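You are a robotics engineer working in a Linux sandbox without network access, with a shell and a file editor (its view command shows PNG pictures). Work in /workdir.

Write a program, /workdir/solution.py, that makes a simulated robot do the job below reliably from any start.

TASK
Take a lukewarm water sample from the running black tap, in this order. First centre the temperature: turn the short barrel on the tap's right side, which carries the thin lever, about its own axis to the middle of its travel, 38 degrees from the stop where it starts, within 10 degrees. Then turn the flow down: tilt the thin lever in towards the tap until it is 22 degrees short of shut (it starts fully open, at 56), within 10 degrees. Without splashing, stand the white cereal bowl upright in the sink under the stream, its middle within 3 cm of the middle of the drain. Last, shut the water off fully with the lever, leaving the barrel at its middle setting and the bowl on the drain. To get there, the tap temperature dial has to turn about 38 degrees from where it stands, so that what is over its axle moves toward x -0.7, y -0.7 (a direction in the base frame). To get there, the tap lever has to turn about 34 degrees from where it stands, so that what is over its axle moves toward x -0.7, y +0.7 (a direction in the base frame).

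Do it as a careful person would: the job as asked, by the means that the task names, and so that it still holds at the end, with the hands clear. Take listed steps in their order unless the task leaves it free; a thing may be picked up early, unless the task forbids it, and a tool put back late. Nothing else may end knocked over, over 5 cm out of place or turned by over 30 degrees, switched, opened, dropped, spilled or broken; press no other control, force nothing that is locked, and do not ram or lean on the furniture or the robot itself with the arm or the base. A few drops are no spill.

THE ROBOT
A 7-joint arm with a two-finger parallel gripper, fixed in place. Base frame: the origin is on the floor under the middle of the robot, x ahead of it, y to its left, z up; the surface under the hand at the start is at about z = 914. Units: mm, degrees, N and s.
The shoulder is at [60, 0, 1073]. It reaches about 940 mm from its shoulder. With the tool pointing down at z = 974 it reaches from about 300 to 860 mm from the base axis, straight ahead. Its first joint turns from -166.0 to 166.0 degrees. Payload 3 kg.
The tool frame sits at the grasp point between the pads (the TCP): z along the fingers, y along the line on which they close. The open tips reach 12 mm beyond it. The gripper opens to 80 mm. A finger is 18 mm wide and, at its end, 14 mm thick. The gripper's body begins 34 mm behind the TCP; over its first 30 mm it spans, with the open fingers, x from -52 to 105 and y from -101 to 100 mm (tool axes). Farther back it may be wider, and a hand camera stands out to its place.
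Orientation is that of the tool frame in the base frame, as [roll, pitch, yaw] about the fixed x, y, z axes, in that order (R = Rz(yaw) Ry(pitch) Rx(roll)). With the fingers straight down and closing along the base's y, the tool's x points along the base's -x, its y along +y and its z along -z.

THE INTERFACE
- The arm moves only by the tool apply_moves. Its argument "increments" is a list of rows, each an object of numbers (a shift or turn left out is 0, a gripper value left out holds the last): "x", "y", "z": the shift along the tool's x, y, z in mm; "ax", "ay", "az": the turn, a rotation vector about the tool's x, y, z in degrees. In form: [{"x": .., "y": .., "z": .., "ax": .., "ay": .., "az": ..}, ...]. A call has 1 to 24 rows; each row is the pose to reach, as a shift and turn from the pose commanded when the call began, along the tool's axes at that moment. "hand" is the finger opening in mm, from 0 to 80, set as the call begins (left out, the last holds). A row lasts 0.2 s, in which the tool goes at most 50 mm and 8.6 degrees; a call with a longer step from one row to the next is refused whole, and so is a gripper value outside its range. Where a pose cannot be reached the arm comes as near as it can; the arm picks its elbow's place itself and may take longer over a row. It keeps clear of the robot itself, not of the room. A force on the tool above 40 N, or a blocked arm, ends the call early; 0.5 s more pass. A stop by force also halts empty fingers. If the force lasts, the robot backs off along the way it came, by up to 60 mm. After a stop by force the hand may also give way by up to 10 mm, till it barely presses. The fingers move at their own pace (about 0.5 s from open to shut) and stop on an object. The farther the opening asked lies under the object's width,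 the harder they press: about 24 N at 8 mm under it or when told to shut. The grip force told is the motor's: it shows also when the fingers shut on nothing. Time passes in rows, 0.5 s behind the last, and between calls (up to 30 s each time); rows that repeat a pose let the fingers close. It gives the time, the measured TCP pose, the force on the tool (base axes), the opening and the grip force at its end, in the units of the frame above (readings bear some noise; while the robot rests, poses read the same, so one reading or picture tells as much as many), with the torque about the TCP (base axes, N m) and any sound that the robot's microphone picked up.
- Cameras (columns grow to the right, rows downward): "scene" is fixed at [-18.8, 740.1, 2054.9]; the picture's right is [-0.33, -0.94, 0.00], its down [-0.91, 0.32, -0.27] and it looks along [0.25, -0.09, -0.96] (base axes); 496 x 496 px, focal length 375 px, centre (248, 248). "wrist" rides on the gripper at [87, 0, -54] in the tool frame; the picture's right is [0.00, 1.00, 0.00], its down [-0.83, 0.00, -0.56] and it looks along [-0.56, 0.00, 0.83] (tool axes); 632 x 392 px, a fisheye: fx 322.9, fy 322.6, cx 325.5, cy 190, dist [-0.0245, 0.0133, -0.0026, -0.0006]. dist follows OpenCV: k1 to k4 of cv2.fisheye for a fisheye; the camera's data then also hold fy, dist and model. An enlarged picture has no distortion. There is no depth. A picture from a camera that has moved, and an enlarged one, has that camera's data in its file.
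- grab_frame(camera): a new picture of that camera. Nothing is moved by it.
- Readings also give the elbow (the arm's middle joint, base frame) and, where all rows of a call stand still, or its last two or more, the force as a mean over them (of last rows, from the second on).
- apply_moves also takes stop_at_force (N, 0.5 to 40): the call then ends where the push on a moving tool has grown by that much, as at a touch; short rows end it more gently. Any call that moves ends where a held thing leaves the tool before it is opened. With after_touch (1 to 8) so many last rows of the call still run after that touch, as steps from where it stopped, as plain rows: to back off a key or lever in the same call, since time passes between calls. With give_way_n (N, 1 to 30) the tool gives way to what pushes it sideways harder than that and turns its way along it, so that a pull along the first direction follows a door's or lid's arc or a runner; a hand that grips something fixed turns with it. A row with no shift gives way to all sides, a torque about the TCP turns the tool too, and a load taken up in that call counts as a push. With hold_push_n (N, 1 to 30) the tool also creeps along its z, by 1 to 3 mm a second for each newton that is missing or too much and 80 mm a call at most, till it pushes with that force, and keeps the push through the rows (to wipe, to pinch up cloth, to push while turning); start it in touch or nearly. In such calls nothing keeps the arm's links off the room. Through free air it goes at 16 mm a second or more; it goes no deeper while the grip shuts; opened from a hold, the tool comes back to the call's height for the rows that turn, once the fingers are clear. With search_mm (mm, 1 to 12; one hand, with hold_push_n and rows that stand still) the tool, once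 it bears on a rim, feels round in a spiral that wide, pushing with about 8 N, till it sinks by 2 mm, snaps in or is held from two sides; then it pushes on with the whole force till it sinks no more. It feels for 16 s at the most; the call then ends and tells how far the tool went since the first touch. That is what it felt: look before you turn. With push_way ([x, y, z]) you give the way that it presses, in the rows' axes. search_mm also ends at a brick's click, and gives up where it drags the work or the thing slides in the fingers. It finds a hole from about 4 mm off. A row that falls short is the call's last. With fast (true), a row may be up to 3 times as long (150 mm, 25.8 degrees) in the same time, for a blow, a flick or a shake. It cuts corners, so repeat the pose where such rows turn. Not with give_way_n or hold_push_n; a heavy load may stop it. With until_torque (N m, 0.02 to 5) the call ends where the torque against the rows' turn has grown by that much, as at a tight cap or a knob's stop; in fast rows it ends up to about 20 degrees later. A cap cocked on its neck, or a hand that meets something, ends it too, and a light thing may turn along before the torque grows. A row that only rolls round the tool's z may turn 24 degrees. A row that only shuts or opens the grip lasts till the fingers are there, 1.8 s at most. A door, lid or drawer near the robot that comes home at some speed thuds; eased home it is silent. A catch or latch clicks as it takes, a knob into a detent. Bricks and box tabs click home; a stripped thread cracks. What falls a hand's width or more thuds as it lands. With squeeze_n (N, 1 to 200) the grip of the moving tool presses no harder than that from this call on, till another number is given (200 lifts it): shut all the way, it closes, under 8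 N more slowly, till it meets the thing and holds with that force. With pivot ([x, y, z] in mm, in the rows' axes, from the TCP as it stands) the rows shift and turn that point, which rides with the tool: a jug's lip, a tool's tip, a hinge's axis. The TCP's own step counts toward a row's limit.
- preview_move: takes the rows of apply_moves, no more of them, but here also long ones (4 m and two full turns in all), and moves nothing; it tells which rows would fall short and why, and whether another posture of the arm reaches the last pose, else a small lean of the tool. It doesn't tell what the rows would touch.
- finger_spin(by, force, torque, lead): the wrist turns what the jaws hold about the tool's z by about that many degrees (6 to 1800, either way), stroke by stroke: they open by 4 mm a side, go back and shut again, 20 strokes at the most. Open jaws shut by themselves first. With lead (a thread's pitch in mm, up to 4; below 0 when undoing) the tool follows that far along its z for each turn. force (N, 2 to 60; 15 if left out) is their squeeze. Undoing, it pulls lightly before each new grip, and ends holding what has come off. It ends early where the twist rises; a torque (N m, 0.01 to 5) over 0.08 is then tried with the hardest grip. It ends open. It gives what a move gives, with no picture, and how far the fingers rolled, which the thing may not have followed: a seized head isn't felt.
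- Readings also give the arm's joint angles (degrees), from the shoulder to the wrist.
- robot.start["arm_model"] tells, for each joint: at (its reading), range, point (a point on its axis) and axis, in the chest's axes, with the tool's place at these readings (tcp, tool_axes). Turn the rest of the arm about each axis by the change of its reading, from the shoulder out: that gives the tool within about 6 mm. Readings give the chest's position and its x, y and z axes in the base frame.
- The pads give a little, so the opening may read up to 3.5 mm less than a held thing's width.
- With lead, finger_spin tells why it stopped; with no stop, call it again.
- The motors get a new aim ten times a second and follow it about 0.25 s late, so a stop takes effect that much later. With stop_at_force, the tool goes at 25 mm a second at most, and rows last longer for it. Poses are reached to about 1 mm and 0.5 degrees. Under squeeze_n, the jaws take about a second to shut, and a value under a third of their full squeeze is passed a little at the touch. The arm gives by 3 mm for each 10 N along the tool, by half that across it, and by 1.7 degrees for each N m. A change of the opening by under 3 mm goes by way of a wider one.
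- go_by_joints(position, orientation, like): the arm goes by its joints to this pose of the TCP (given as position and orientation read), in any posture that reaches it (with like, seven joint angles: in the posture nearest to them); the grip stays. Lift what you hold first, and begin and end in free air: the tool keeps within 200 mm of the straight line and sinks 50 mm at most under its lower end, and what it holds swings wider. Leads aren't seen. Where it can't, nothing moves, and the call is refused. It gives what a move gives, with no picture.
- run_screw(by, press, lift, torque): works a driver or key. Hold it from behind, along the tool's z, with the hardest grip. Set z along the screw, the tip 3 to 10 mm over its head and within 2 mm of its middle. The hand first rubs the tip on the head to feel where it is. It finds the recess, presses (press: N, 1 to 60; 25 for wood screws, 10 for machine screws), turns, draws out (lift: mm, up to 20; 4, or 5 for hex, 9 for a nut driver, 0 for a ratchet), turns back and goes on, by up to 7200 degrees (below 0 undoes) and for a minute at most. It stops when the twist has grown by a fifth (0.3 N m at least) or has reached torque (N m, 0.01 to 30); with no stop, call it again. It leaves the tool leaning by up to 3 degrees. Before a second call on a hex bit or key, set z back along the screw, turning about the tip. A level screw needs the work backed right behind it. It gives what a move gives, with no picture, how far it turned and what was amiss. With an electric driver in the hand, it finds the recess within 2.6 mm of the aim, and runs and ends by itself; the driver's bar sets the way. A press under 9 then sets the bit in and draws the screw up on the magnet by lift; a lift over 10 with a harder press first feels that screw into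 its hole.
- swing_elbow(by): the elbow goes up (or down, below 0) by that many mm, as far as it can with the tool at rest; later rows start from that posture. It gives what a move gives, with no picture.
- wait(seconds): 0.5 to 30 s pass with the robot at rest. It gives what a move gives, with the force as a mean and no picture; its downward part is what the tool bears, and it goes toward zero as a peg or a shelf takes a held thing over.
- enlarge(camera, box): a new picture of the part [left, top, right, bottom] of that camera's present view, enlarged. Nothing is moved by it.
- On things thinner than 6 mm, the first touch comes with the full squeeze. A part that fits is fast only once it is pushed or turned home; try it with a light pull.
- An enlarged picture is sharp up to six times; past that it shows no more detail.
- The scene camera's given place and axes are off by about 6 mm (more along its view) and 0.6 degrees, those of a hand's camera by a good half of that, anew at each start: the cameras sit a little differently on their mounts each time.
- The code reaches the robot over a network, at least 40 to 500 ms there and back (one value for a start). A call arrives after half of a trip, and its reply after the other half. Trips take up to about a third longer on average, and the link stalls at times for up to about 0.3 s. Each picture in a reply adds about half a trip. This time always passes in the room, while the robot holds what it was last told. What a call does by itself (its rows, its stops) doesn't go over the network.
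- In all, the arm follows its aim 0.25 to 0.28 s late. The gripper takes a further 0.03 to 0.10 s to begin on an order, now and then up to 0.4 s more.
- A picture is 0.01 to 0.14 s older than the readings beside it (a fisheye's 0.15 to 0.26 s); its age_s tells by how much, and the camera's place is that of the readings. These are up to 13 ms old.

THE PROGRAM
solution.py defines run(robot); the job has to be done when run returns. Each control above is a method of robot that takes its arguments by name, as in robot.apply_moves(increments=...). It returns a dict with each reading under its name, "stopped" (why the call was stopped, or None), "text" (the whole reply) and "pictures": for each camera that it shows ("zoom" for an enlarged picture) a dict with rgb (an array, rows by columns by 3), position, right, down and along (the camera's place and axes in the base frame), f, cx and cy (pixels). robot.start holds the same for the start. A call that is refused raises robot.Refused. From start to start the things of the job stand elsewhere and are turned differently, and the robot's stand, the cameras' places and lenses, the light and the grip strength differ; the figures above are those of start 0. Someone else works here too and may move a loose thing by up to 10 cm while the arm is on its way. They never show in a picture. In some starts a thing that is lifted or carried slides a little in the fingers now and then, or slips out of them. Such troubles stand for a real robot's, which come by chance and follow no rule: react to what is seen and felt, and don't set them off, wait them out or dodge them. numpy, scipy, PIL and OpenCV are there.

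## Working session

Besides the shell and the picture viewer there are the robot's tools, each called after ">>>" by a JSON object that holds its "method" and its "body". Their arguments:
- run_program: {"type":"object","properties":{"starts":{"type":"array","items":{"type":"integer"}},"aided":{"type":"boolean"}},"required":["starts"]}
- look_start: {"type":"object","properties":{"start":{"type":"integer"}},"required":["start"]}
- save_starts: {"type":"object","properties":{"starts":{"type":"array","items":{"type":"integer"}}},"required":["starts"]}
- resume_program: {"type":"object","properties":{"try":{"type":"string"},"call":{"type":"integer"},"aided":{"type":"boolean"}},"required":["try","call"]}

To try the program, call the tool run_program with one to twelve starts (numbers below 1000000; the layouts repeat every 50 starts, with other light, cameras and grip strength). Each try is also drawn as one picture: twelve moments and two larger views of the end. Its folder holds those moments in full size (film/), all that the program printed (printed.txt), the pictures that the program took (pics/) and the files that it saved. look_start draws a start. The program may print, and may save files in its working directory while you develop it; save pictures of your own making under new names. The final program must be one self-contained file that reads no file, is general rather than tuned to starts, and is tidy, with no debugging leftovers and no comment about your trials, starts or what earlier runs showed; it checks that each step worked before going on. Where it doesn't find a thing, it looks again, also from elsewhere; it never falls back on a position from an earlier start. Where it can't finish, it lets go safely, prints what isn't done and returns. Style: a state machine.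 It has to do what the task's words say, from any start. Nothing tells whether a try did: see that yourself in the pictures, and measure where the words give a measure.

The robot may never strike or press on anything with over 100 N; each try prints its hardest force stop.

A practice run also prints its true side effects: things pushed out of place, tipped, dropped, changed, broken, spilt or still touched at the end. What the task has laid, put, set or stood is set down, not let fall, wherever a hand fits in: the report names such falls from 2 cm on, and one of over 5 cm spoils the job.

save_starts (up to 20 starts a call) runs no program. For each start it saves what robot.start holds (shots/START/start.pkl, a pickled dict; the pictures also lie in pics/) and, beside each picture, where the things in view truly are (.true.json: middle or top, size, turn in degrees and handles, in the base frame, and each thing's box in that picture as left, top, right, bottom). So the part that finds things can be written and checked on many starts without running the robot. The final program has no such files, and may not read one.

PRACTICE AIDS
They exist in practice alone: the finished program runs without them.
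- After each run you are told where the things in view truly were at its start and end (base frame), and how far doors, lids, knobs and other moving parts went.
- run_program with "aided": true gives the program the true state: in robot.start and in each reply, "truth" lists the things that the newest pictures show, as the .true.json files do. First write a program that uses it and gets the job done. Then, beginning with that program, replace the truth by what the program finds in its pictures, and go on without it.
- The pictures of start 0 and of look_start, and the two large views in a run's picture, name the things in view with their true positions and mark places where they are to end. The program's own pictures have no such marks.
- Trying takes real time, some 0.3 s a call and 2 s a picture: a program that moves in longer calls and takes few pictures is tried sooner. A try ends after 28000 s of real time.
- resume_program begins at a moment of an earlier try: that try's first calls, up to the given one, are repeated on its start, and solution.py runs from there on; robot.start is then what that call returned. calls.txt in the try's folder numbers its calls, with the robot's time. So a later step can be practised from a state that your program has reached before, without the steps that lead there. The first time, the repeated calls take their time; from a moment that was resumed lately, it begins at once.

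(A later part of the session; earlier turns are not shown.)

```bash
cd /workdir; cat dev/summ.py dev/fit0.py dev/fit1.py dev/mont.py
```

```text
import pickle,json,sys,glob,numpy as np
def load(i):
    d=pickle.load(open(f'/workdir/shots/{i}/start.pkl','rb'))
    t={}
    for c in ('scene','wrist'):
        for th in json.load(open(f'/workdir/shots/{i}/pics/000_{c}.true.json'))['things']: t[th['name']]=th
    a=np.radians(t['sink']['yaw']+90); R=np.array([[np.cos(a),-np.sin(a),0],[np.sin(a),np.cos(a),0],[0,0,1]])
    o=np.array([*t['sink']['top'][:2],0])+R@[265,0,0]
    return d,t,R,o
if __name__=='__main__':
  ids=sorted(int(p.split('/')[-1]) for p in glob.glob('shots/*'))
  for i in ids:
    d,t,R,o=load(i)
    f=lambda p:np.round(R.T@(np.array(p)-o)).astype(int).tolist()
    g=lambda n:f(t[n]['centre'])[:2] if n in t else None
    print(i,'yaw',t['sink']['yaw']+90,'base',f([0,0,0])[:2],'tcp',f(d['position']),'bowl',g('cereal bowl'),'r',int(np.hypot(*t['cereal bowl']['centre'][:2])),'soap',g('dish soap bottle'),'cam',f(d['pictures']['scene']['position']),int(d['pictures']['scene']['f']),'dial',t['tap temperature dial']['now'],t['tap lever']['now'])
import sys; sys.path.insert(0,'/workdir/dev')
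from lib import *; from summ import load
from mont import mont
from scipy.optimize import least_squares
def ray(pic,q):
    q=np.atleast_2d(q).astype(float)
    x=(q[:,0]-pic['cx'])/pic['f']; y=(q[:,1]-pic['cy'])/pic.get('fy',pic['f'])
    if pic.get('model')=='fisheye':
        td=np.hypot(x,y); th=td.copy(); k=pic['dist']
        for _ in range(6): th=td/(1+k[0]*th**2+k[1]*th**4+k[2]*th**6+k[3]*th**8)
        s=np.sin(th)/np.maximum(td,1e-9); d=np.column_stack([x*s,y*s,np.cos(th)])
    else: d=np.column_stack([x,y,np.ones_like(x)]); d/=np.linalg.norm(d,axis=1)[:,None]
    return d@np.array([pic['right'],pic['down'],pic['along']])
def tri(obs):
    A=np.zeros((3,3)); b=np.zeros(3)
    for pic,q in obs:
        d=ray(pic,q)[0]; M=np.eye(3)-np.outer(d,d); A+=M; b+=M@pic['position']
    return np.linalg.solve(A,b)
if __name__=='__main__':
    d,t,F,o=load(3)
    Z=[pickle.load(open(f'runs/003_start3/z{k}.pkl','rb')) for k in range(4)]
    Wp=[pickle.load(open(f'runs/003_start3/w{k}.pkl','rb')) for k in range(4)]
    L=lambda P:np.round(F.T@(P-o),1)
    print('lever tip',L(tri([(Z[0],(213,337)),(Z[1],(768-632,361)),(Z[2],(80,981-632)),(Z[3],(856-632,976-632))])))
    print('red',L(tri([(Z[0],(298,265)),(Z[1],(905-632,255)),(Z[2],(277,880-632)),(Z[3],(944-632,885-632))])))
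    print('blue',L(tri([(Z[0],(281,280)),(Z[1],(895-632,270)),(Z[2],(262,880-632)),(Z[3],(903-632,905-632))])))
    print('drain',L(tri([(Wp[0],(388,79)),(Wp[3],(1003-632,420-392))])))
    print('spout',L(tri([(Wp[0],(425,303)),(Wp[1],(1062-632,381)),(Wp[3],(1127-632,672-392))])))
    print('bodytop',L(tri([(Z[0],(418,388)),(Z[1],(1092-632,436)),(Z[2],(447,1125-632)),(Z[3],(1061-632,1064-632))])))
    print('sprayer head',L(tri([(Wp[0],(165,268)),(Wp[1],(766-632,262)),(Wp[2],(95,588-392)),(Wp[3],(703-632,620-392))])))
    print('notice corner',L(tri([(Wp[0],(289,331)),(Wp[1],(927-632,339)),(Wp[2],(269,688-392)),(Wp[3],(885-632,724-392))])))
    print('apex',L(tri([(Wp[0],(385,364)),(Wp[3],(1040-632,760-392))])))
import sys; sys.path.insert(0,'/workdir/dev')
from fit0 import *
d,t,F,o=load(3)
pics=[pickle.load(open(f'runs/003_start3/z{k}.pkl','rb')) for k in range(4)]+[pickle.load(open(f'runs/004_start3/z{k}.pkl','rb')) for k in range(5)]
P0=dict(bv=-5,br=23,btop=1020,fr=26,ftop=920,rr=12.5,az=1130,ar=78,sw=2,sz=1112,sr=12.5,dr=22,str=21,dend=-77,dseam=-50,ll=60,lr=5,cx=0,cy=0,cz=0,rx=0,ry=0,rz=0)
def cyl(P,a,b,r):
    a=np.array(a,float);b=np.array(b,float); L=np.linalg.norm(b-a); e=(b-a)/L; q=P-(a+b)/2; h=q@e
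    x=np.linalg.norm(q-h[...,None]*e,axis=-1)-r; y=np.abs(h)-L/2
    return np.minimum(np.maximum(x,y),0)+np.hypot(np.maximum(x,0),np.maximum(y,0))
def sdf(P,p):
    bv=p['bv']; s=np.radians(p['sw']); e=np.array([-np.cos(s),-np.sin(s),0]); n=np.array([-e[1],e[0],0])
    c=np.array([0,bv,p['az']])+e*p['ar']; q=P-c; x=q@e; z=q[...,2]; y=q@n
    arc=np.where(z>=0,np.hypot(np.hypot(x,z)-p['ar'],y)-p['rr'],1e3)
    sp=c+e*p['ar']; l=np.array([0,-np.sin(np.radians(56)),np.cos(np.radians(56))]); pv=np.array([0,-67,984.])
    return np.min([cyl(P,(0,bv,914),(0,bv,p['btop']),p['br']),cyl(P,(0,bv,914),(0,bv,p['ftop']),p['fr']),cyl(P,(0,bv,1000),(0,bv,p['az']),p['rr']),arc,
      cyl(P,sp,(*sp[:2],p['sz']),p['sr']),cyl(P,(0,bv,975),(0,p['dseam'],975),p['str']),cyl(P,(0,p['dseam'],975),(0,p['dend'],975),p['dr']),cyl(P,pv,pv+l*p['ll'],p['lr'])],axis=0)
def cam(pic,p):
    C=np.column_stack([pic['right'],pic['down'],pic['along']]); return C,pic['position']+C@[p['cx'],p['cy'],p['cz']],C@Rot.from_rotvec([p['rx'],p['ry'],p['rz']],degrees=True).as_matrix()@C.T
def res(pic,D,p,T):
    C,c,M=cam(pic,p); Dl=D@M.T@F; cl=F.T@(c-o)
    P=cl+Dl[:,None,:]*T[...,None]; s=sdf(P,p); k=s.argmin(1); return s.min(1),T[np.arange(len(k)),k]
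E=[]
for pic in pics:
    g=cv2.GaussianBlur(pic['rgb'].max(2),(0,0),0.8); m=(g<52).astype(np.uint8); m=cv2.morphologyEx(m,cv2.MORPH_CLOSE,np.ones((5,5)))
    c=max(cv2.findContours(m,cv2.RETR_EXTERNAL,cv2.CHAIN_APPROX_NONE)[0],key=len)[:,0][::4]
    c=c[(c.min(1)>2)&(c.max(1)<629)]
    # move to the steepest edge
    gf=g.astype(np.float32); gx=cv2.Sobel(gf,-1,1,0); gy=cv2.Sobel(gf,-1,0,1); n=np.column_stack([gx[c[:,1],c[:,0]],gy[c[:,1],c[:,0]]]); mg=np.linalg.norm(n,axis=1); c=c[mg>60]; n=n[mg>60]/mg[mg>60,None]
    s=np.arange(-2,2.1,.25); q=(c[:,None]+n[:,None]*s[:,None]).astype(np.float32); v=cv2.remap(np.hypot(gx,gy),q[...,0],q[...,1],cv2.INTER_CUBIC); c=q[np.arange(len(c)),v.argmax(1)]
    E.append((pic,ray(pic,c+0.5),c))
keys=list(P0); p=dict(P0)
for it in range(3):
    Ts=[res(pic,D,p,np.tile(np.arange(100,700,2.),(len(D),1)))[1][:,None]+np.arange(-8,8.1,1) for pic,D,c in E]
    f=lambda x:np.concatenate([res(pic,D,dict(zip(keys,x)),T)[0] for (pic,D,c),T in zip(E,Ts)])
    r=least_squares(f,[p[k] for k in keys],loss='cauchy',f_scale=[1.5,.7,.3][it],bounds=([P0[k]-(3 if k=='sr' else 15) for k in keys],[P0[k]+(3 if k=='sr' else 15) for k in keys])); p=dict(zip(keys,r.x)); print({k:round(float(v),2) for k,v in p.items()},np.median(abs(r.fun)))
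out=[]
for (pic,D,c),T in zip(E,Ts):
    im=np.clip(pic['rgb']*1.5,0,255).astype(np.uint8); e=res(pic,D,p,T)[0]
    for q,x in zip(c,e): cv2.circle(im,tuple(np.round(q).astype(int)),1,(0,255,0) if abs(x)<.6 else (255,0,0) if x>0 else (0,100,255),-1)
    out.append(im)
mont(out[3:],'dev/a.jpg',3,500)
import sys,pickle
from PIL import Image
def mont(ims,out,n=3,h=None):
    ims=[i if isinstance(i,Image.Image) else Image.fromarray(i) for i in ims]
    if h: ims=[i.resize((int(i.width*h/i.height),h),Image.LANCZOS) for i in ims]
    w=max(i.width for i in ims); hh=max(i.height for i in ims)
    m=Image.new('RGB',(w*min(n,len(ims)),hh*((len(ims)+n-1)//n)))
    for k,i in enumerate(ims): m.paste(i,((k%n)*w,(k//n)*hh))
    m.save(out,quality=90)
if __name__=='__main__':
    out,n,h=sys.argv[1],int(sys.argv[2]),int(sys.argv[3])
    mont([Image.fromarray(pickle.load(open(f,'rb'))['rgb']) if f.endswith('pkl') else Image.open(f).convert('RGB') for f in sys.argv[4:]],out,n,h or None)
```

```bash
cd /workdir; cat dev/model.py; cat dev/e5.py; cat dev/e7.py
```

```text
import sys; sys.path.insert(0,'/workdir/dev')
from lib import *; from summ import load
AM=load(0)[0]['arm_model']; CH=np.array([0,0,1073.])
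Q0=np.array(AM['at']); PT=np.array(AM['point'])+CH; AX=np.array([unit(a) for a in AM['axis']]); TCP=np.array(AM['tcp'])+CH; TR=Rot.from_matrix(np.array(AM['tool_axes']).T).as_matrix(); RG=np.array(AM['range'])
def rod(a,t):
    K=np.array([[0,-a[2],a[1]],[a[2],0,-a[0]],[-a[1],a[0],0]]); return np.eye(3)+np.sin(t)*K+(1-np.cos(t))*K@K
def fk(q):
    R=np.eye(3); t=np.zeros(3); P=[];A=[]
    for i in range(7):
        P.append(R@PT[i]+t); A.append(R@AX[i]); r=rod(AX[i],np.radians(q[i]-Q0[i])); t=R@(PT[i]-r@PT[i])+t; R=R@r
    return R@TCP+t,R@TR,np.array(P),np.array(A)
def ik(p,R,q=None,n=40):
    if q is None:
        az=np.degrees(np.arctan2(p[1],p[0]-60)); q=np.array([az,15,0,90,0,70,0.])
        _,R0,_,_=fk(q); 
        M=R0.T@R; q[6]=np.clip(np.degrees(np.arctan2(M[1,0]-M[0,1],M[0,0]+M[1,1])),-200,119)
        if q[6]>=119: q[6]=110
    q=q.copy()
    for it in range(n):
        p0,R0,P,A=fk(q); e=np.r_[(p-p0)/300,cv2.Rodrigues(R@R0.T)[0].ravel()]
        J=np.vstack([np.cross(A,p0-P).T/300,A.T]); Ji=J.T@np.linalg.inv(J@J.T+1e-3*np.eye(6))
        g=np.zeros(7); g[2]=-np.radians(q[2])*.3; g[4]=-np.radians(q[4])*.1
        dq=Ji@e+(np.eye(7)-Ji@J)@g*(it<n-6); dq*=min(1,.3/abs(dq).max()); q=np.clip(q+np.degrees(dq),RG[:,0],RG[:,1])
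    return q,np.linalg.norm(e)*300
def box(lo,hi,s=8):
    g=np.meshgrid(*[np.linspace(a,b,max(2,int((b-a)/s)+1)) for a,b in zip(lo,hi)],indexing='ij'); P=np.stack(g,-1).reshape(-1,3)
    return P[(np.isclose(P,lo)|np.isclose(P,hi)).any(1)]
def tube(r,z0,z1,c=(0,0)):
    a,z=np.meshgrid(np.linspace(0,6.283,24),np.linspace(z0,z1,int(abs(z1-z0)/12)+2)); return np.column_stack([c[0]+r*np.cos(a).ravel(),c[1]+r*np.sin(a).ravel(),z.ravel()])
HAND=np.vstack([box((-19,-101,-50),(19,101,-35)),box((-22,-101,-100),(22,101,-50)),box((-31,-45,-100),(31,45,-55)),box((-52,-22,-88),(-28,22,-46)),box((70,-15,-84),(105,15,-48)),box((28,-6,-100),(75,6,-72)),tube(46,-100,-290),tube(25,-105,-145,(45,45)),tube(25,-105,-145,(45,-45))])
def fingers(op): 
    f=np.vstack([box((-9,op/2,-10),(9,op/2+14,12),5),box((-10,op/2+8,-34),(10,op/2+27,-14),6)]); return np.vstack([f,f*[1,-1,1]])
def seg(P,a,b,r):
    a=np.array(a,float);e=np.array(b,float)-a; t=np.clip((P-a)@e/(e@e),0,1); return np.linalg.norm(P-a-t[:,None]*e,axis=1)-r
def cyl(P,a,b,r):
    a=np.array(a,float);b=np.array(b,float); L=np.linalg.norm(b-a); e=(b-a)/L; q=P-(a+b)/2; h=q@e
    x=np.linalg.norm(q-h[...,None]*e,axis=-1)-r; y=np.abs(h)-L/2
    return np.minimum(np.maximum(x,y),0)+np.hypot(np.maximum(x,0),np.maximum(y,0))
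def sbox(P,lo,hi):
    d=np.maximum(np.array(lo)-P,P-np.array(hi)); return np.linalg.norm(np.maximum(d,0),axis=1)+np.minimum(d.max(1),0)
NECK=[(0,-4.5,1000),(0,-4.5,1135),(-9,-6,1161),(-36,-10,1180),(-75,-15,1188),(-114,-21,1185),(-145,-25,1173),(-164,-28,1158),(-172,-29,1130)]
def obst(P):
    return dict(wall=np.minimum(72-P[:,0],sbox(P,(55,-2000,0),(99,2000,1020))),sill=sbox(P,(40,-2000,1185),(99,2000,2000)),
      counter=np.min([sbox(P,(-40,-2000,0),(99,2000,918)),sbox(P,(-540,-2000,0),(99,-375,918)),sbox(P,(-540,-2000,0),(-470,2000,918)),sbox(P,(-540,375,0),(99,2000,918)),sbox(P,(-540,-999,0),(99,999,695))],0),
      body=cyl(P,(0,-4.5,914),(0,-4.5,1019),23),neck=np.min([seg(P,a,b,12.5) for a,b in zip(NECK,NECK[1:])],0),
      stream=seg(P,(-176,-29,1125),(-178,-27,695),4),sprayer=sbox(P,(-30,-345,914),(45,-280,1083)),shelf=sbox(P,(-145,-2000,1300),(99,-465,2000)))
def lever(al,be):
    B=Rot.from_rotvec([0,-be,0],degrees=True).as_matrix(); L=B@Rot.from_rotvec([al,0,0],degrees=True).as_matrix()
    return np.array([0,-67,975])+B@[0,0,9],L
BASES=[(-855,-450,45),(-805,-500,-45),(-705,-650,0),(-755,-650,-45),(-755,-650,-90),(-855,-250,45),(-805,-600,-45),(-755,-550,0),(-855,-450,-45),(-855,-351,45),(-755,-650,0)]
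def tobase(b,p,R):
    F=Rz(b[2]); return F@(p-[b[0],b[1],0]),F@R
def clear(p,R,op=None,extra=None):
    P=HAND if op is None else np.vstack([HAND,fingers(op)]); P=P@R.T+p
    o={k:v.min() for k,v in obst(P).items()}
    if extra: o.update(extra(P))
    return o
def armclear(b,q):
    _,_,P,A=fk(q); F=Rz(b[2]); P=P@F+[b[0],b[1],0]
    S=np.vstack([P[5],P[3]+(P[5]-P[3])*np.linspace(0,1,8)[:,None]]); return {'arm_'+k:v.min()-65 for k,v in obst(S).items()}
def dirv(az,el): az,el=np.radians([az,el]); return np.array([np.cos(az)*np.cos(el),np.sin(az)*np.cos(el),-np.sin(el)])
def _l5():
    sw=lambda P:P[:,[0,2,1]]
    return np.vstack([sw(tube(50,30,110)),sw(tube(35,110,128)),sw(tube(47,-50,30)),box((-32,55,-200),(32,112,0),14),box((-45,10,-230),(45,90,-170),14),tube(56,-200,-330)])
L5=_l5()
def armclear(b,q):
    _,_,P,A=fk(q); F=Rz(b[2]); z=A[4]; y=A[5]; R=np.column_stack([np.cross(y,z),y,z])
    S=(L5@R.T+P[5])@F+[b[0],b[1],0]; return {'arm_'+k:v.min() for k,v in obst(S).items()}
def run(robot):
    a=Arm2(robot); F,o,t=frame(robot.start['truth'])
    W=lambda p,R:(o+F@np.array(p,float),F@R)
    def look(tag,cam='wrist'):
        r=robot.grab_frame(camera=cam); pic=r['pictures'][cam]; pic['p']=a.m; pic['R']=a.mR; a.save(pic,'w'+tag); t={x['name']:x for x in r['truth']}
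        if 'cereal bowl' in t: b=t['cereal bowl']; print('   ',tag,(F.T@(np.array(b['centre'])-o)).round(),b['tilt'],b['foot_top_z'],{k:v for k,v in b.items() if k not in ('name','centre','size','yaw','tilt','foot_top_z','box')}); return F.T@(np.array(b['centre'])-o)
    d=dirv(30,48)
    def grip(al,be,back=0):
        A,L=lever(al,be); l=L[:,2]
        y=unit(np.cross(lever(56,be)[1][:,2],d)); R=np.column_stack([np.cross(y,d),y,d])
        if R[1,0]>0: R=R*[-1,-1,1]
        return W(A+49*l-back*d,R)
    HUB=W((-300,-260,1150),axes(dirv(25,60),(0,0,-1)))
    a.go([HUB,grip(56,0,120),grip(56,0,45)],hand=30); a.go([grip(56,0)],step=15); a.go([grip(56,0)],hand=0,squeeze_n=15,hold=4)
    a.go([grip(56,b) for b in np.linspace(3,38,12)]+[grip(x,38) for x in np.linspace(53,18,12)]); a.go([grip(18,38)],hand=30,hold=2); a.go([grip(18,38,120),HUB])
    c=F.T@(np.array(t['cereal bowl']['centre'])-o); c[2]=914; g=140
    G=lambda c,g,back=0:(lambda p,R:W(p-back*R[:,2],R))(*rimgrip(c,g))
    a.go([G(c+[0,0,150],g)]); a.say('over'); c=look('0'); c[2]=914
    a.go([G(c,g,50)]); a.go([G(c,g)],step=15,hold=1); a.say('at'); look('1')
    a.go([G(c,g)],hand=0,squeeze_n=200,hold=4); a.say('shut'); look('2')
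    a.go([G(c+[0,0,40],g)],step=10,hold=3); a.say('lift'); look('3')
    a.go([G((-300,-250,960),180)],step=25,hold=3); a.say('mid'); look('4')
    a.go([G((-265,-100,850),180),G((-265,12,810),180)],step=25,hold=3); a.say('low'); look('5')
    a.go([G((-165,12,725),180)],step=25,hold=3); a.say('under'); look('6'); look('6s','scene')
    a.go([G((-165,12,680),180)],step=5,stop_at_force=3); a.say('down'); print(a.last['text'],F.T@(a.p-o)); look('7')
    a.go([(a.p,a.R)],hand=30,hold=3); a.say('open'); look('8')
    a.go([(a.p-a.R[:,2]*60,a.R),G((-230,12,900),180)]); a.say('up'); look('9')
    for k in range(2): robot.wait(seconds=30)
    look('a'); look('as','scene')
def run(robot):
    a=Arm2(robot); F,o,t=frame(robot.start['truth'])
    W=lambda p,R:(o+F@np.array(p,float),F@R)
    def look(tag):
        r=robot.grab_frame(camera='wrist'); pic=r['pictures']['wrist']; pic['p']=a.m; pic['R']=a.mR; t={x['name']:x for x in r['truth']}
        b=t['cereal bowl']; pic['true']=b; a.save(pic,'w'+tag); return F.T@(np.array(b['centre'])-o),b['tilt']
    c=F.T@(np.array(t['cereal bowl']['centre'])-o); c[2]=914; g=140
    for k,(tilt,depth,rad) in enumerate(((16,12,70),(24,20,67),(32,26,63),(22,27,64))):
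        G=lambda c,back=0:(lambda p,R:W(p-back*R[:,2],R))(*rimgrip(c,g,tilt,0,depth,1,rad))
        if k==0: a.go([G(c+[0,0,150])],hand=30)
        a.go([G(c,55)]); c,_=look(f'{k}a'); c[2]=914; a.go([G(c)],step=20)
        a.go([G(c)],hand=0,hold=3); op=a.last['opening']
        a.go([G(c+[0,0,18])],step=10); c1,t1=look(f'{k}b'); robot.wait(seconds=8); c2,t2=look(f'{k}c')
        print((tilt,depth),'op',op,a.last['opening'],a.last['grasp_force'],'shift',(c1-c-[0,0,52]).round(),t1,'later',(c2-c-[0,0,52]).round(),t2)
        a.go([G(c+[0,0,3])],step=10); a.go([G(c+[0,0,3])],hand=30,hold=1)
```

View /workdir/dev/m_scene0.jpg

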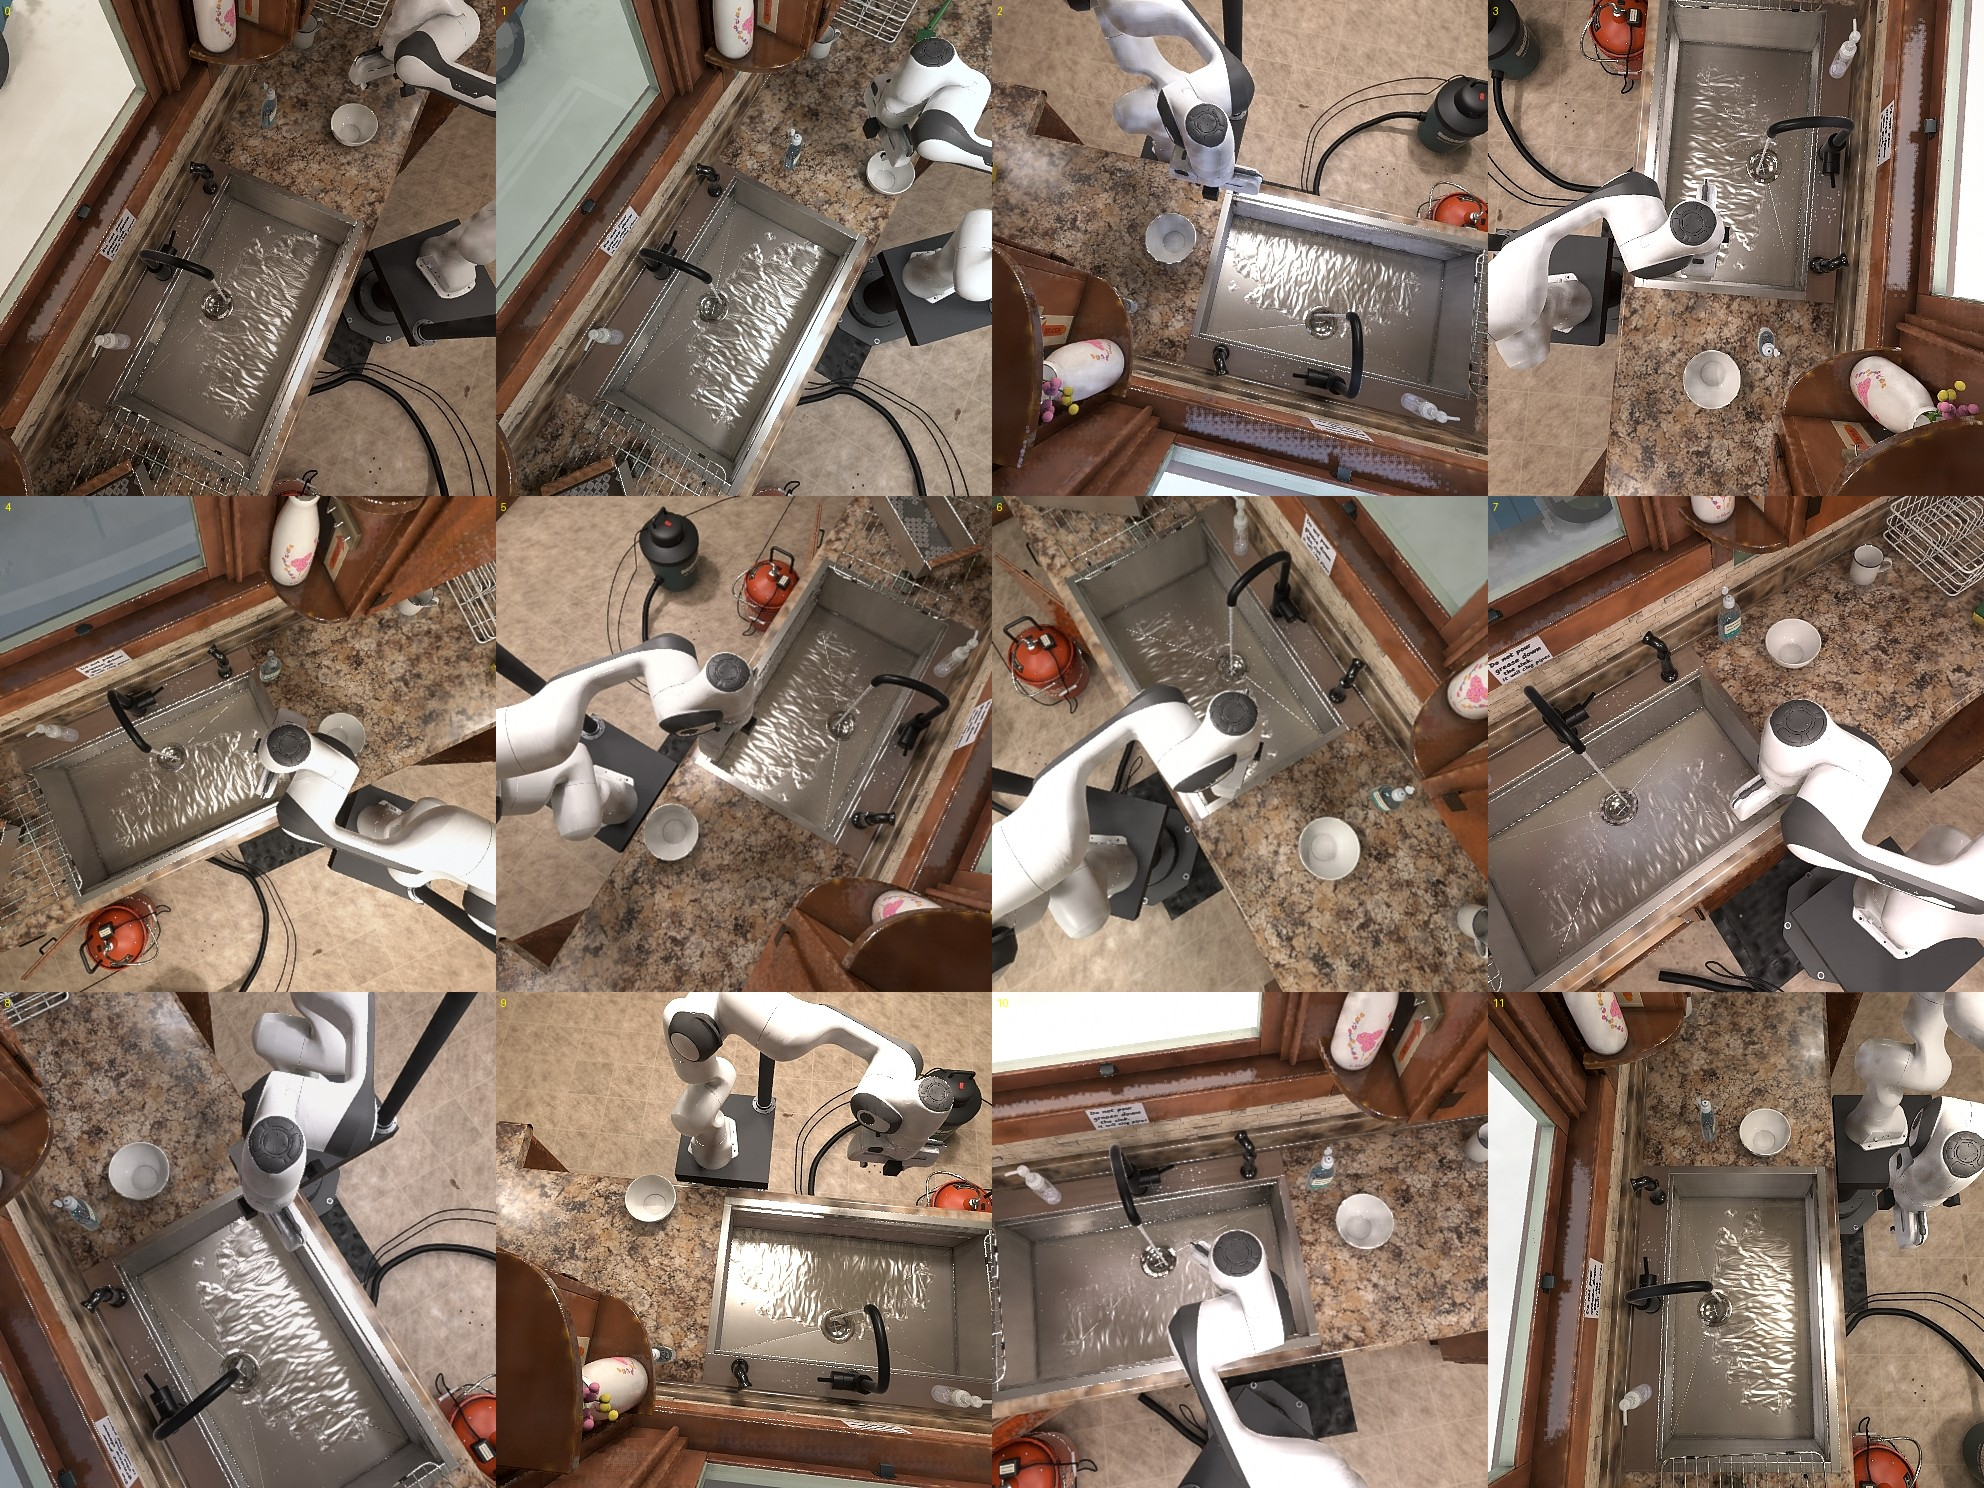

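View /workdir/start0/pics/000_scene.png

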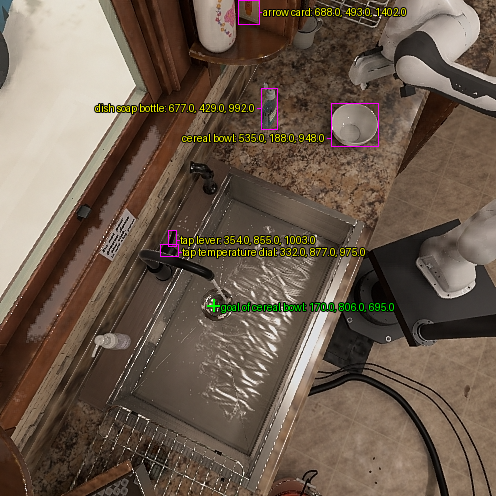

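```bash
cd /workdir; python3 dev/summ.py; cat shots/0/pics/000_scene.true.json | head -80; ls runs/007_start4 runs/006_start4 runs/004_start3 runs/003_start3; cat runs/007_start4/printed.txt
```

```text
0 yaw 45.0 base [-855, -450] tcp [-362, -675, 1218] bowl [-343, -695] r 567 soap [-73, -625] cam [-345, 87, 2055] 375 dial 0.0 56.0
1 yaw -45.0 base [-805, -500] tcp [-376, -526, 1236] bowl [-468, -626] r 359 soap [-172, -532] cam [-346, 82, 2072] 379 dial 0.0 56.0
2 yaw 0.0 base [-705, -650] tcp [-398, -409, 1201] bowl [-290, -535] r 430 soap [-73, -622] cam [-110, -291, 2033] 373 dial 0.0 56.0
3 yaw 0.0 base [-805, -500] tcp [-301, -275, 1153] bowl [-267, -636] r 554 soap [-135, -532] cam [-233, -333, 2064] 416 dial 0.0 56.0
4 yaw -45.0 base [-755, -650] tcp [-331, -326, 1226] bowl [-359, -562] r 405 soap [-73, -449] cam [-346, -248, 2058] 347 dial 0.0 56.0
5 yaw 0.0 base [-755, -650] tcp [-416, -328, 1203] bowl [-443, -618] r 313 soap None cam [-261, -536, 2052] 383 dial 0.0 56.0
6 yaw 45.0 base [-855, -351] tcp [-357, -358, 1171] bowl [-266, -646] r 658 soap [-73, -621] cam [-436, -509, 2004] 400 dial 0.0 56.0
7 yaw 0.0 base [-855, -450] tcp [-498, -298, 1210] bowl [-146, -633] r 732 soap None cam [-646, -99, 1999] 452 dial 0.0 56.0
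8 yaw 0.0 base [-755, -600] tcp [-381, -262, 1238] bowl [-203, -558] r 553 soap None cam [-225, -72, 2049] 461 dial 0.0 56.0
9 yaw 0.0 base [-805, -500] tcp [-531, -12, 1166] bowl [-453, -631] r 375 soap None cam [-51, -308, 2057] 392 dial 0.0 56.0
10 yaw 45.0 base [-855, -250] tcp [-358, -224, 1180] bowl [-218, -586] r 720 soap [-73, -502] cam [-488, -200, 2027] 423 dial 0.0 56.0
11 yaw 0.0 base [-755, -650] tcp [-590, -198, 1182] bowl [-320, -500] r 460 soap None cam [-250, 64, 2013] 387 dial 0.0 56.0
12 yaw 0.0 base [-755, -650] tcp [-503, -168, 1188] bowl [-243, -553] r 521 soap None cam [-354, 76, 2028] 391 dial 0.0 56.0
13 yaw -45.0 base [-755, -650] tcp [-490, -359, 1180] bowl [-299, -571] r 462 soap [-150, -532] cam [-407, -267, 2055] 385 dial 0.0 56.0
14 yaw -45.0 base [-755, -600] tcp [-419, -177, 1159] bowl [-465, -537] r 296 soap None cam [-580, -41, 2041] 531 dial 0.0 56.0
15 yaw 0.0 base [-705, -650] tcp [-340, -526, 1226] bowl [-342, -587] r 368 soap [-125, -532] cam [-234, -78, 2068] 575 dial 0.0 56.0
16 yaw 0.0 base [-705, -650] tcp [-398, -186, 1158] bowl [-352, -516] r 377 soap None cam [-365, -22, 2036] 379 dial 0.0 56.0
17 yaw 45.0 base [-855, -450] tcp [-462, -604, 1203] bowl [-331, -623] r 551 soap [-142, -532] cam [-441, -489, 2002] 377 dial 0.0 56.0
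18 yaw 0.0 base [-705, -650] tcp [-251, -648, 1235] bowl [-203, -626] r 502 soap [-73, -637] cam [-565, -321, 2048] 447 dial 0.0 56.0
19 yaw 0.0 base [-755, -550] tcp [-612, -113, 1174] bowl [-301, -478] r 459 soap None cam [-317, -269, 2002] 351 dial 0.0 56.0
20 yaw 0.0 base [-755, -550] tcp [-369, -545, 1151] bowl [-264, -497] r 493 soap [-73, -600] cam [-273, 39, 2012] 410 dial 0.0 56.0
21 yaw 0.0 base [-755, -600] tcp [-573, -81, 1218] bowl [-332, -729] r 442 soap None cam [-390, -67, 2108] 334 dial 0.0 56.0
22 yaw 0.0 base [-805, -500] tcp [-329, -661, 1238] bowl [-356, -550] r 451 soap [-4, -532] cam [-284, -292, 2034] 441 dial 0.0 56.0
23 yaw 0.0 base [-805, -500] tcp [-608, -43, 1243] bowl [-381, -645] r 448 soap None cam [-436, -372, 2066] 322 dial 0.0 56.0
24 yaw 0.0 base [-705, -650] tcp [-380, -250, 1257] bowl [-275, -544] r 442 soap None cam [-61, -304, 2026] 374 dial 0.0 56.0
25 yaw 45.0 base [-855, -351] tcp [-417, -330, 1214] bowl [-324, -709] r 640 soap None cam [-258, -337, 2091] 352 dial 0.0 56.0
26 yaw 0.0 base [-805, -500] tcp [-273, -374, 1255] bowl [-330, -706] r 517 soap [-73, -500] cam [-491, -269, 2084] 338 dial 0.0 56.0
27 yaw -45.0 base [-855, -450] tcp [-595, -165, 1152] bowl [-240, -649] r 646 soap None cam [-112, -384, 2033] 392 dial 0.0 56.0
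28 yaw 0.0 base [-755, -600] tcp [-482, -225, 1230] bowl [-274, -543] r 484 soap None cam [-204, -503, 1988] 483 dial 0.0 56.0
29 yaw -45.0 base [-755, -650] tcp [-542, -292, 1161] bowl [-283, -556] r 481 soap None cam [-294, 100, 2026] 346 dial 0.0 56.0
30 yaw 0.0 base [-705, -650] tcp [-560, -199, 1206] bowl [-219, -562] r 493 soap None cam [-207, -405, 2037] 488 dial 0.0 56.0
31 yaw -90.0 base [-755, -650] tcp [-570, -140, 1246] bowl [-323, -474] r 466 soap None cam [-470, -427, 1965] 404 dial 0.0 56.0
32 yaw 0.0 base [-755, -550] tcp [-527, -151, 1253] bowl [-235, -496] r 522 soap None cam [-344, 25, 2012] 395 dial 0.0 56.0
33 yaw -45.0 base [-805, -600] tcp [-635, -228, 1159] bowl [-187, -704] r 627 soap None cam [-453, -74, 2086] 366 dial 0.0 56.0
34 yaw -45.0 base [-855, -450] tcp [-421, -130, 1186] bowl [-201, -680] r 693 soap None cam [-285, 87, 2049] 339 dial 0.0 56.0
35 yaw 0.0 base [-755, -600] tcp [-588, -110, 1189] bowl [-419, -504] r 349 soap None cam [-341, -241, 2045] 369 dial 0.0 56.0
{"time_s": 0.0, "things": [{"name": "tap temperature dial", "centre": [332.0, 877.0, 975.0], "handles": [[335.0, 874.0, 975.0]], "moves": "turns", "axis": [0.71, -0.71, 0.0], "pivot": [332.0, 877.0, 975.0], "now": 0.0, "shut_open": [0.0, 75.0], "box": [160, 244, 178, 256]}, {"name": "tap lever", "centre": [354.0, 855.0, 1003.0], "handles": [[361.0, 848.0, 1010.0]], "moves": "turns", "axis": [0.71, 0.71, 0.0], "pivot": [334.0, 875.0, 984.0], "now": 56.0, "shut_open": [0.0, 56.0], "box": [168, 230, 176, 246]}, {"name": "cereal bowl", "centre": [535.0, 188.0, 948.0], "size": [150.0, 148.0, 68.0], "yaw": -51.0, "tilt": 0, "foot_top_z": [914.0, 982.0], "box": [331, 103, 378, 146]}, {"name": "sink", "top": [99.0, 735.0, 695.0], "size": [740.0, 380.0], "yaw": -45.0}, {"name": "flip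 lid", "centre": [688.0, 441.0, 1085.0], "handles": [[691.0, 444.0, 1095.0]], "moves": "turns", "axis": [-0.71, 0.71, 0.0], "pivot": [683.0, 436.0, 1077.0], "now": 112.0, "shut_open": [0.0, 125.0]}, {"name": "dish soap bottle", "centre": [677.0, 429.0, 992.0], "size": [68.0, 40.0, 156.0], "yaw": -45.0, "tilt": 0, "foot_top_z": [914.0, 1070.0], "box": [261, 88, 277, 129]}, {"name": "arrow card", "centre": [688.0, 493.0, 1402.0], "size": [50.0, 125.0, 0.0], "yaw": -135.0, "tilt": 90, "foot_top_z": [1339.0, 1465.0], "box": [238, 0, 259, 24]}]}runs/003_start3:
calls.txt
film
film.png
pics
printed.txt
solution.py
sz.pkl
w0.pkl
w1.pkl
w2.pkl
w3.pkl
z0.pkl
z1.pkl
z2.pkl
z3.pkl

runs/004_start3:
calls.txt
film
film.png
pics
printed.txt
solution.py
w0.pkl
w1.pkl
w2.pkl
w3.pkl
w4.pkl
w5.pkl
w6.pkl
w7.pkl
z0.pkl
z1.pkl
z2.pkl
z3.pkl
z4.pkl
z5.pkl
z6.pkl
z7.pkl

runs/006_start4:
calls.txt
film
film.png
pics
printed.txt
solution.py
w0.pkl
w0a.pkl
w0b.pkl
w0c.pkl
w0d.pkl
w1a.pkl
w1b.pkl
w1c.pkl
w1d.pkl
w2a.pkl
w2b.pkl
w2c.pkl
w2d.pkl

runs/007_start4:
calls.txt
film
film.png
pics
printed.txt
solution.py
w0.pkl
w1.pkl
w2.pkl
w3.pkl
w4.pkl
w5.pkl
w6.pkl
w6s.pkl
w7.pkl
w8.pkl
w9.pkl
wa.pkl
was.pkl
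over t 22.3 err [-0.2 -1.5 -0.9] 0.3 F [-0.1, 0.0, -0.6] T [0.03, -0.02, -0.05] op 30.1 0.0 q [-8, -53, -8, 160, -32, 68, -8] []
    0 [-359. -562.  948.] 0 [914.0, 982.0] {}
at t 25.3 err [0.7 1.1 0.1] 0.1 F [0.4, 0.2, -0.5] T [0.01, 0.02, 0.0] op 30.1 0.1 q [-14, -38, -10, 173, -44, 41, 6] []
    1 [-359. -562.  948.] 0 [914.0, 982.0] {}
shut t 27.2 err [ 0.7  1.2 -0.5] 0.2 F [-0.7, -0.1, 0.5] T [0.18, 0.01, -0.03] op 12.0 29.0 q [-14, -38, -10, 173, -44, 41, 6] []
    2 [-358. -563.  948.] 0 [914.0, 982.0] {}
lift t 29.4 err [-0.3 -0.  -1.2] 0.4 F [0.3, -0.4, -3.3] T [0.25, 0.0, 0.01] op 12.0 29.0 q [-12, -44, -10, 171, -39, 49, 0] []
    3 [-357. -564.  987.] 0 [953.0, 1021.0] {}
mid t 32.9 err [-1.1  0.7  1. ] 0.2 F [-0.1, 0.6, -3.2] T [0.19, 0.18, 0.02] op 12.3 29.4 q [6, -9, -3, 144, -34, 34, -15] []
    4 [-300. -250.  992.] 3 [954.0, 1031.0] {}
low t 36.9 err [-1.8 -0.6 -1.7] 0.2 F [0.1, -0.6, -3.5] T [0.15, 0.2, 0.0] op 12.1 28.9 q [14, 42, 2, 92, -36, 40, -2] []
    5 [-265.   11.  837.] 7 [793.0, 882.0] {}
under t 39.4 err [-1.3  0.   0.3] 0.3 F [-0.1, 0.4, -3.5] T [0.16, 0.2, 0.02] op 12.1 28.2 q [8, 61, 1, 72, -34, 38, -11] []
    6 [-165.   12.  754.] 8 [710.0, 799.0] {}
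    6s [-165.   13.  754.] 8 [710.0, 799.0] {}
STOP stopped in row 9: the force on the tool changed by as much as was asked; the commanded pose now lies on the row's line, as far along as the tool got
down t 42.1 err [0. 0. 0.] 0.0 F [-0.7, -0.1, -4.5] T [0.18, 0.19, 0.02] op 10.7 28.7 q [9, 66, 0, 68, -34, 37, -10] []
time: 42.1
position: [837.1, 97.8, 738.4]
orientation: [-156.0, -0.1, -135.0]
contact_force: [-0.7, -0.1, -4.5]
wrist_torque: [0.18, 0.19, 0.02]
opening: 10.7
grasp_force: 28.7
joint angles: [9.1, 65.5, 0.3, 68.4, -34.3, 36.6, -9.6]
elbow: [377.5, 51.5, 1127.0]
joints allow a turn about the tool's z of: [160.0, -210.0]
chest position: [0.0, 0.0, 1073.0]
chest axes: [[1.0, -0.0001, -0.0001], [0.0001, 1.0, 0.0], [0.0001, 0.0, 1.0]]
stopped in row 9: the force on the tool changed by as much as was asked; the commanded pose now lies on the row's line, as far along as the tool got [-232.26095603   11.24299782  738.4       ]
    7 [-162.   16.  731.] 11 [680.0, 781.0] {}
open t 43.8 err [0.6 0.2 1. ] 0.2 F [0.2, -0.2, 0.7] T [-0.02, 0.0, 0.0] op 29.6 0.1 q [9, 65, 0, 68, -34, 36, -10] []
    8 [-163.   14.  722.] 23 [649.0, 794.0] {}
up t 46.0 err [-0.2 -0.   1.6] 0.2 F [0.3, 0.6, 0.1] T [0.03, 0.05, -0.01] op 29.6 0.1 q [12, 37, 4, 87, -32, 47, -11] []
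    9 [-163.   14.  722.] 23 [649.0, 794.0] {}
    a [-163.   14.  722.] 23 [649.0, 794.0] {}
    as [-163.   14.  722.] 23 [649.0, 794.0] {}
```

```bash
cd /workdir; python3 dev/mont.py dev/a.jpg 3 392 runs/007_start4/w{0,1,2,3,4,5,6,7,8,9}.pkl runs/006_start4/w0.pkl runs/006_start4/w0a.pkl; python3 dev/mont.py dev/b.jpg 4 450 runs/006_start4/w{0,1,2}{a,b,c,d}.pkl; cat dev/e4.py; cat dev/e2.py
```

```text
def run(robot):
    a=Arm2(robot); F,o,t=frame(robot.start['truth'])
    W=lambda p,R:(o+F@np.array(p,float),F@R)
    def look(tag):
        r=robot.grab_frame(camera='wrist'); a.save(r['pictures']['wrist'],'w'+tag); t={x['name']:x for x in r['truth']}
        print('   ',tag,[t[n]['now'] for n in ('tap lever','tap temperature dial') if n in t])
    d=dirv(30,48)
    def grip(al,be,back=0):
        A,L=lever(al,be); l=L[:,2]
        y=unit(np.cross(lever(56,be)[1][:,2],d)); R=np.column_stack([np.cross(y,d),y,d])
        if R[1,0]>0: R=R*[-1,-1,1]
        return W(A+49*l-back*d,R)
    LOOK=W((-170,-175,1060),axes(dirv(25,50),(0,0,-1)))
    a.go([W((-300,-260,1150),axes(dirv(25,60),(0,0,-1)))],hand=30); a.say('hub')
    a.go([LOOK]); a.say('look'); look('0')
    for k,(s0,s1) in enumerate((((56,0),(56,38)),((56,38),(22,38)),((22,38),(-2,38)))):
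        a.go([grip(*s0,120),grip(*s0,45)]); a.say('pre'); look(f'{k}a')
        a.go([grip(*s0)],step=15,hold=1); a.say('at')
        a.go([grip(*s0)],hand=0,squeeze_n=15,hold=4); a.say('shut'); look(f'{k}b')
        for j in range(4):
            a.go([grip(*(np.array(s0)+(np.array(s1)-s0)*f)) for f in (j+np.arange(1,4)/3)/4]); a.say('mv'); 
        look(f'{k}c')
        a.go([grip(*s1)],hand=30,hold=2); a.say('open')
        a.go([grip(*s1,45),grip(*s1,120),LOOK]); a.say('look'); look(f'{k}d')
def campose(c,target,roll=0):
    al=unit(np.array(target)-c); right=unit(np.cross([0,0,1],al)); right=Rot.from_rotvec(al*np.radians(roll)).apply(right); down=np.cross(al,right)
    C=np.column_stack([right,down,al]); T=np.column_stack([[0,1,0],[-0.8272,0,-0.5618],[-0.5618,0,0.8272]])
    R=Rot.from_matrix(C@T.T).as_matrix()
    return c-R@[87,0,-54],R
def run(robot):
    a=Arm(robot); F,o,t=frame(robot.start['truth'])
    W=lambda *p:o+F@np.array(p,float)
    b=F.T@(np.array(t['cereal bowl']['centre'])-o)
    views=[((-480,-350,1230),(-60,0,1020),0,110),((-480,-150,1200),(-60,0,1020),0,110),((-300,-380,1200),(-60,0,1020),0,120),((-330,-300,1250),(-100,0,900),0,150),((-300,-200,1130),(0,-60,990),0,90),
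       ((-300,-330,1200),b,0,120),((b[0]-200,b[1]+100,1120),b,0,130),((b[0]-100,b[1]+20,1250),b,0,120)]
    for k,(c,tg,roll,hw) in enumerate(views):
        p,R=campose(W(*c),W(*tg),roll)
        if k==5: p,R=campose(W(-450,-400,1200),W(*tg))
        r=a.go([(p,R)]); print(k,r['joint angles'],np.round(a.p-p))
        r=robot.grab_frame(camera='wrist'); pic=r['pictures']['wrist']; a.save(pic,f'w{k}')
        c=project(pic,W(*tg))[0]
        r=robot.enlarge(camera='wrist',box=[int(c[0]-hw),int(max(0,c[1]-hw)),int(c[0]+hw),int(min(391,c[1]+hw))]); a.save(r['pictures']['zoom'],f'z{k}')
```

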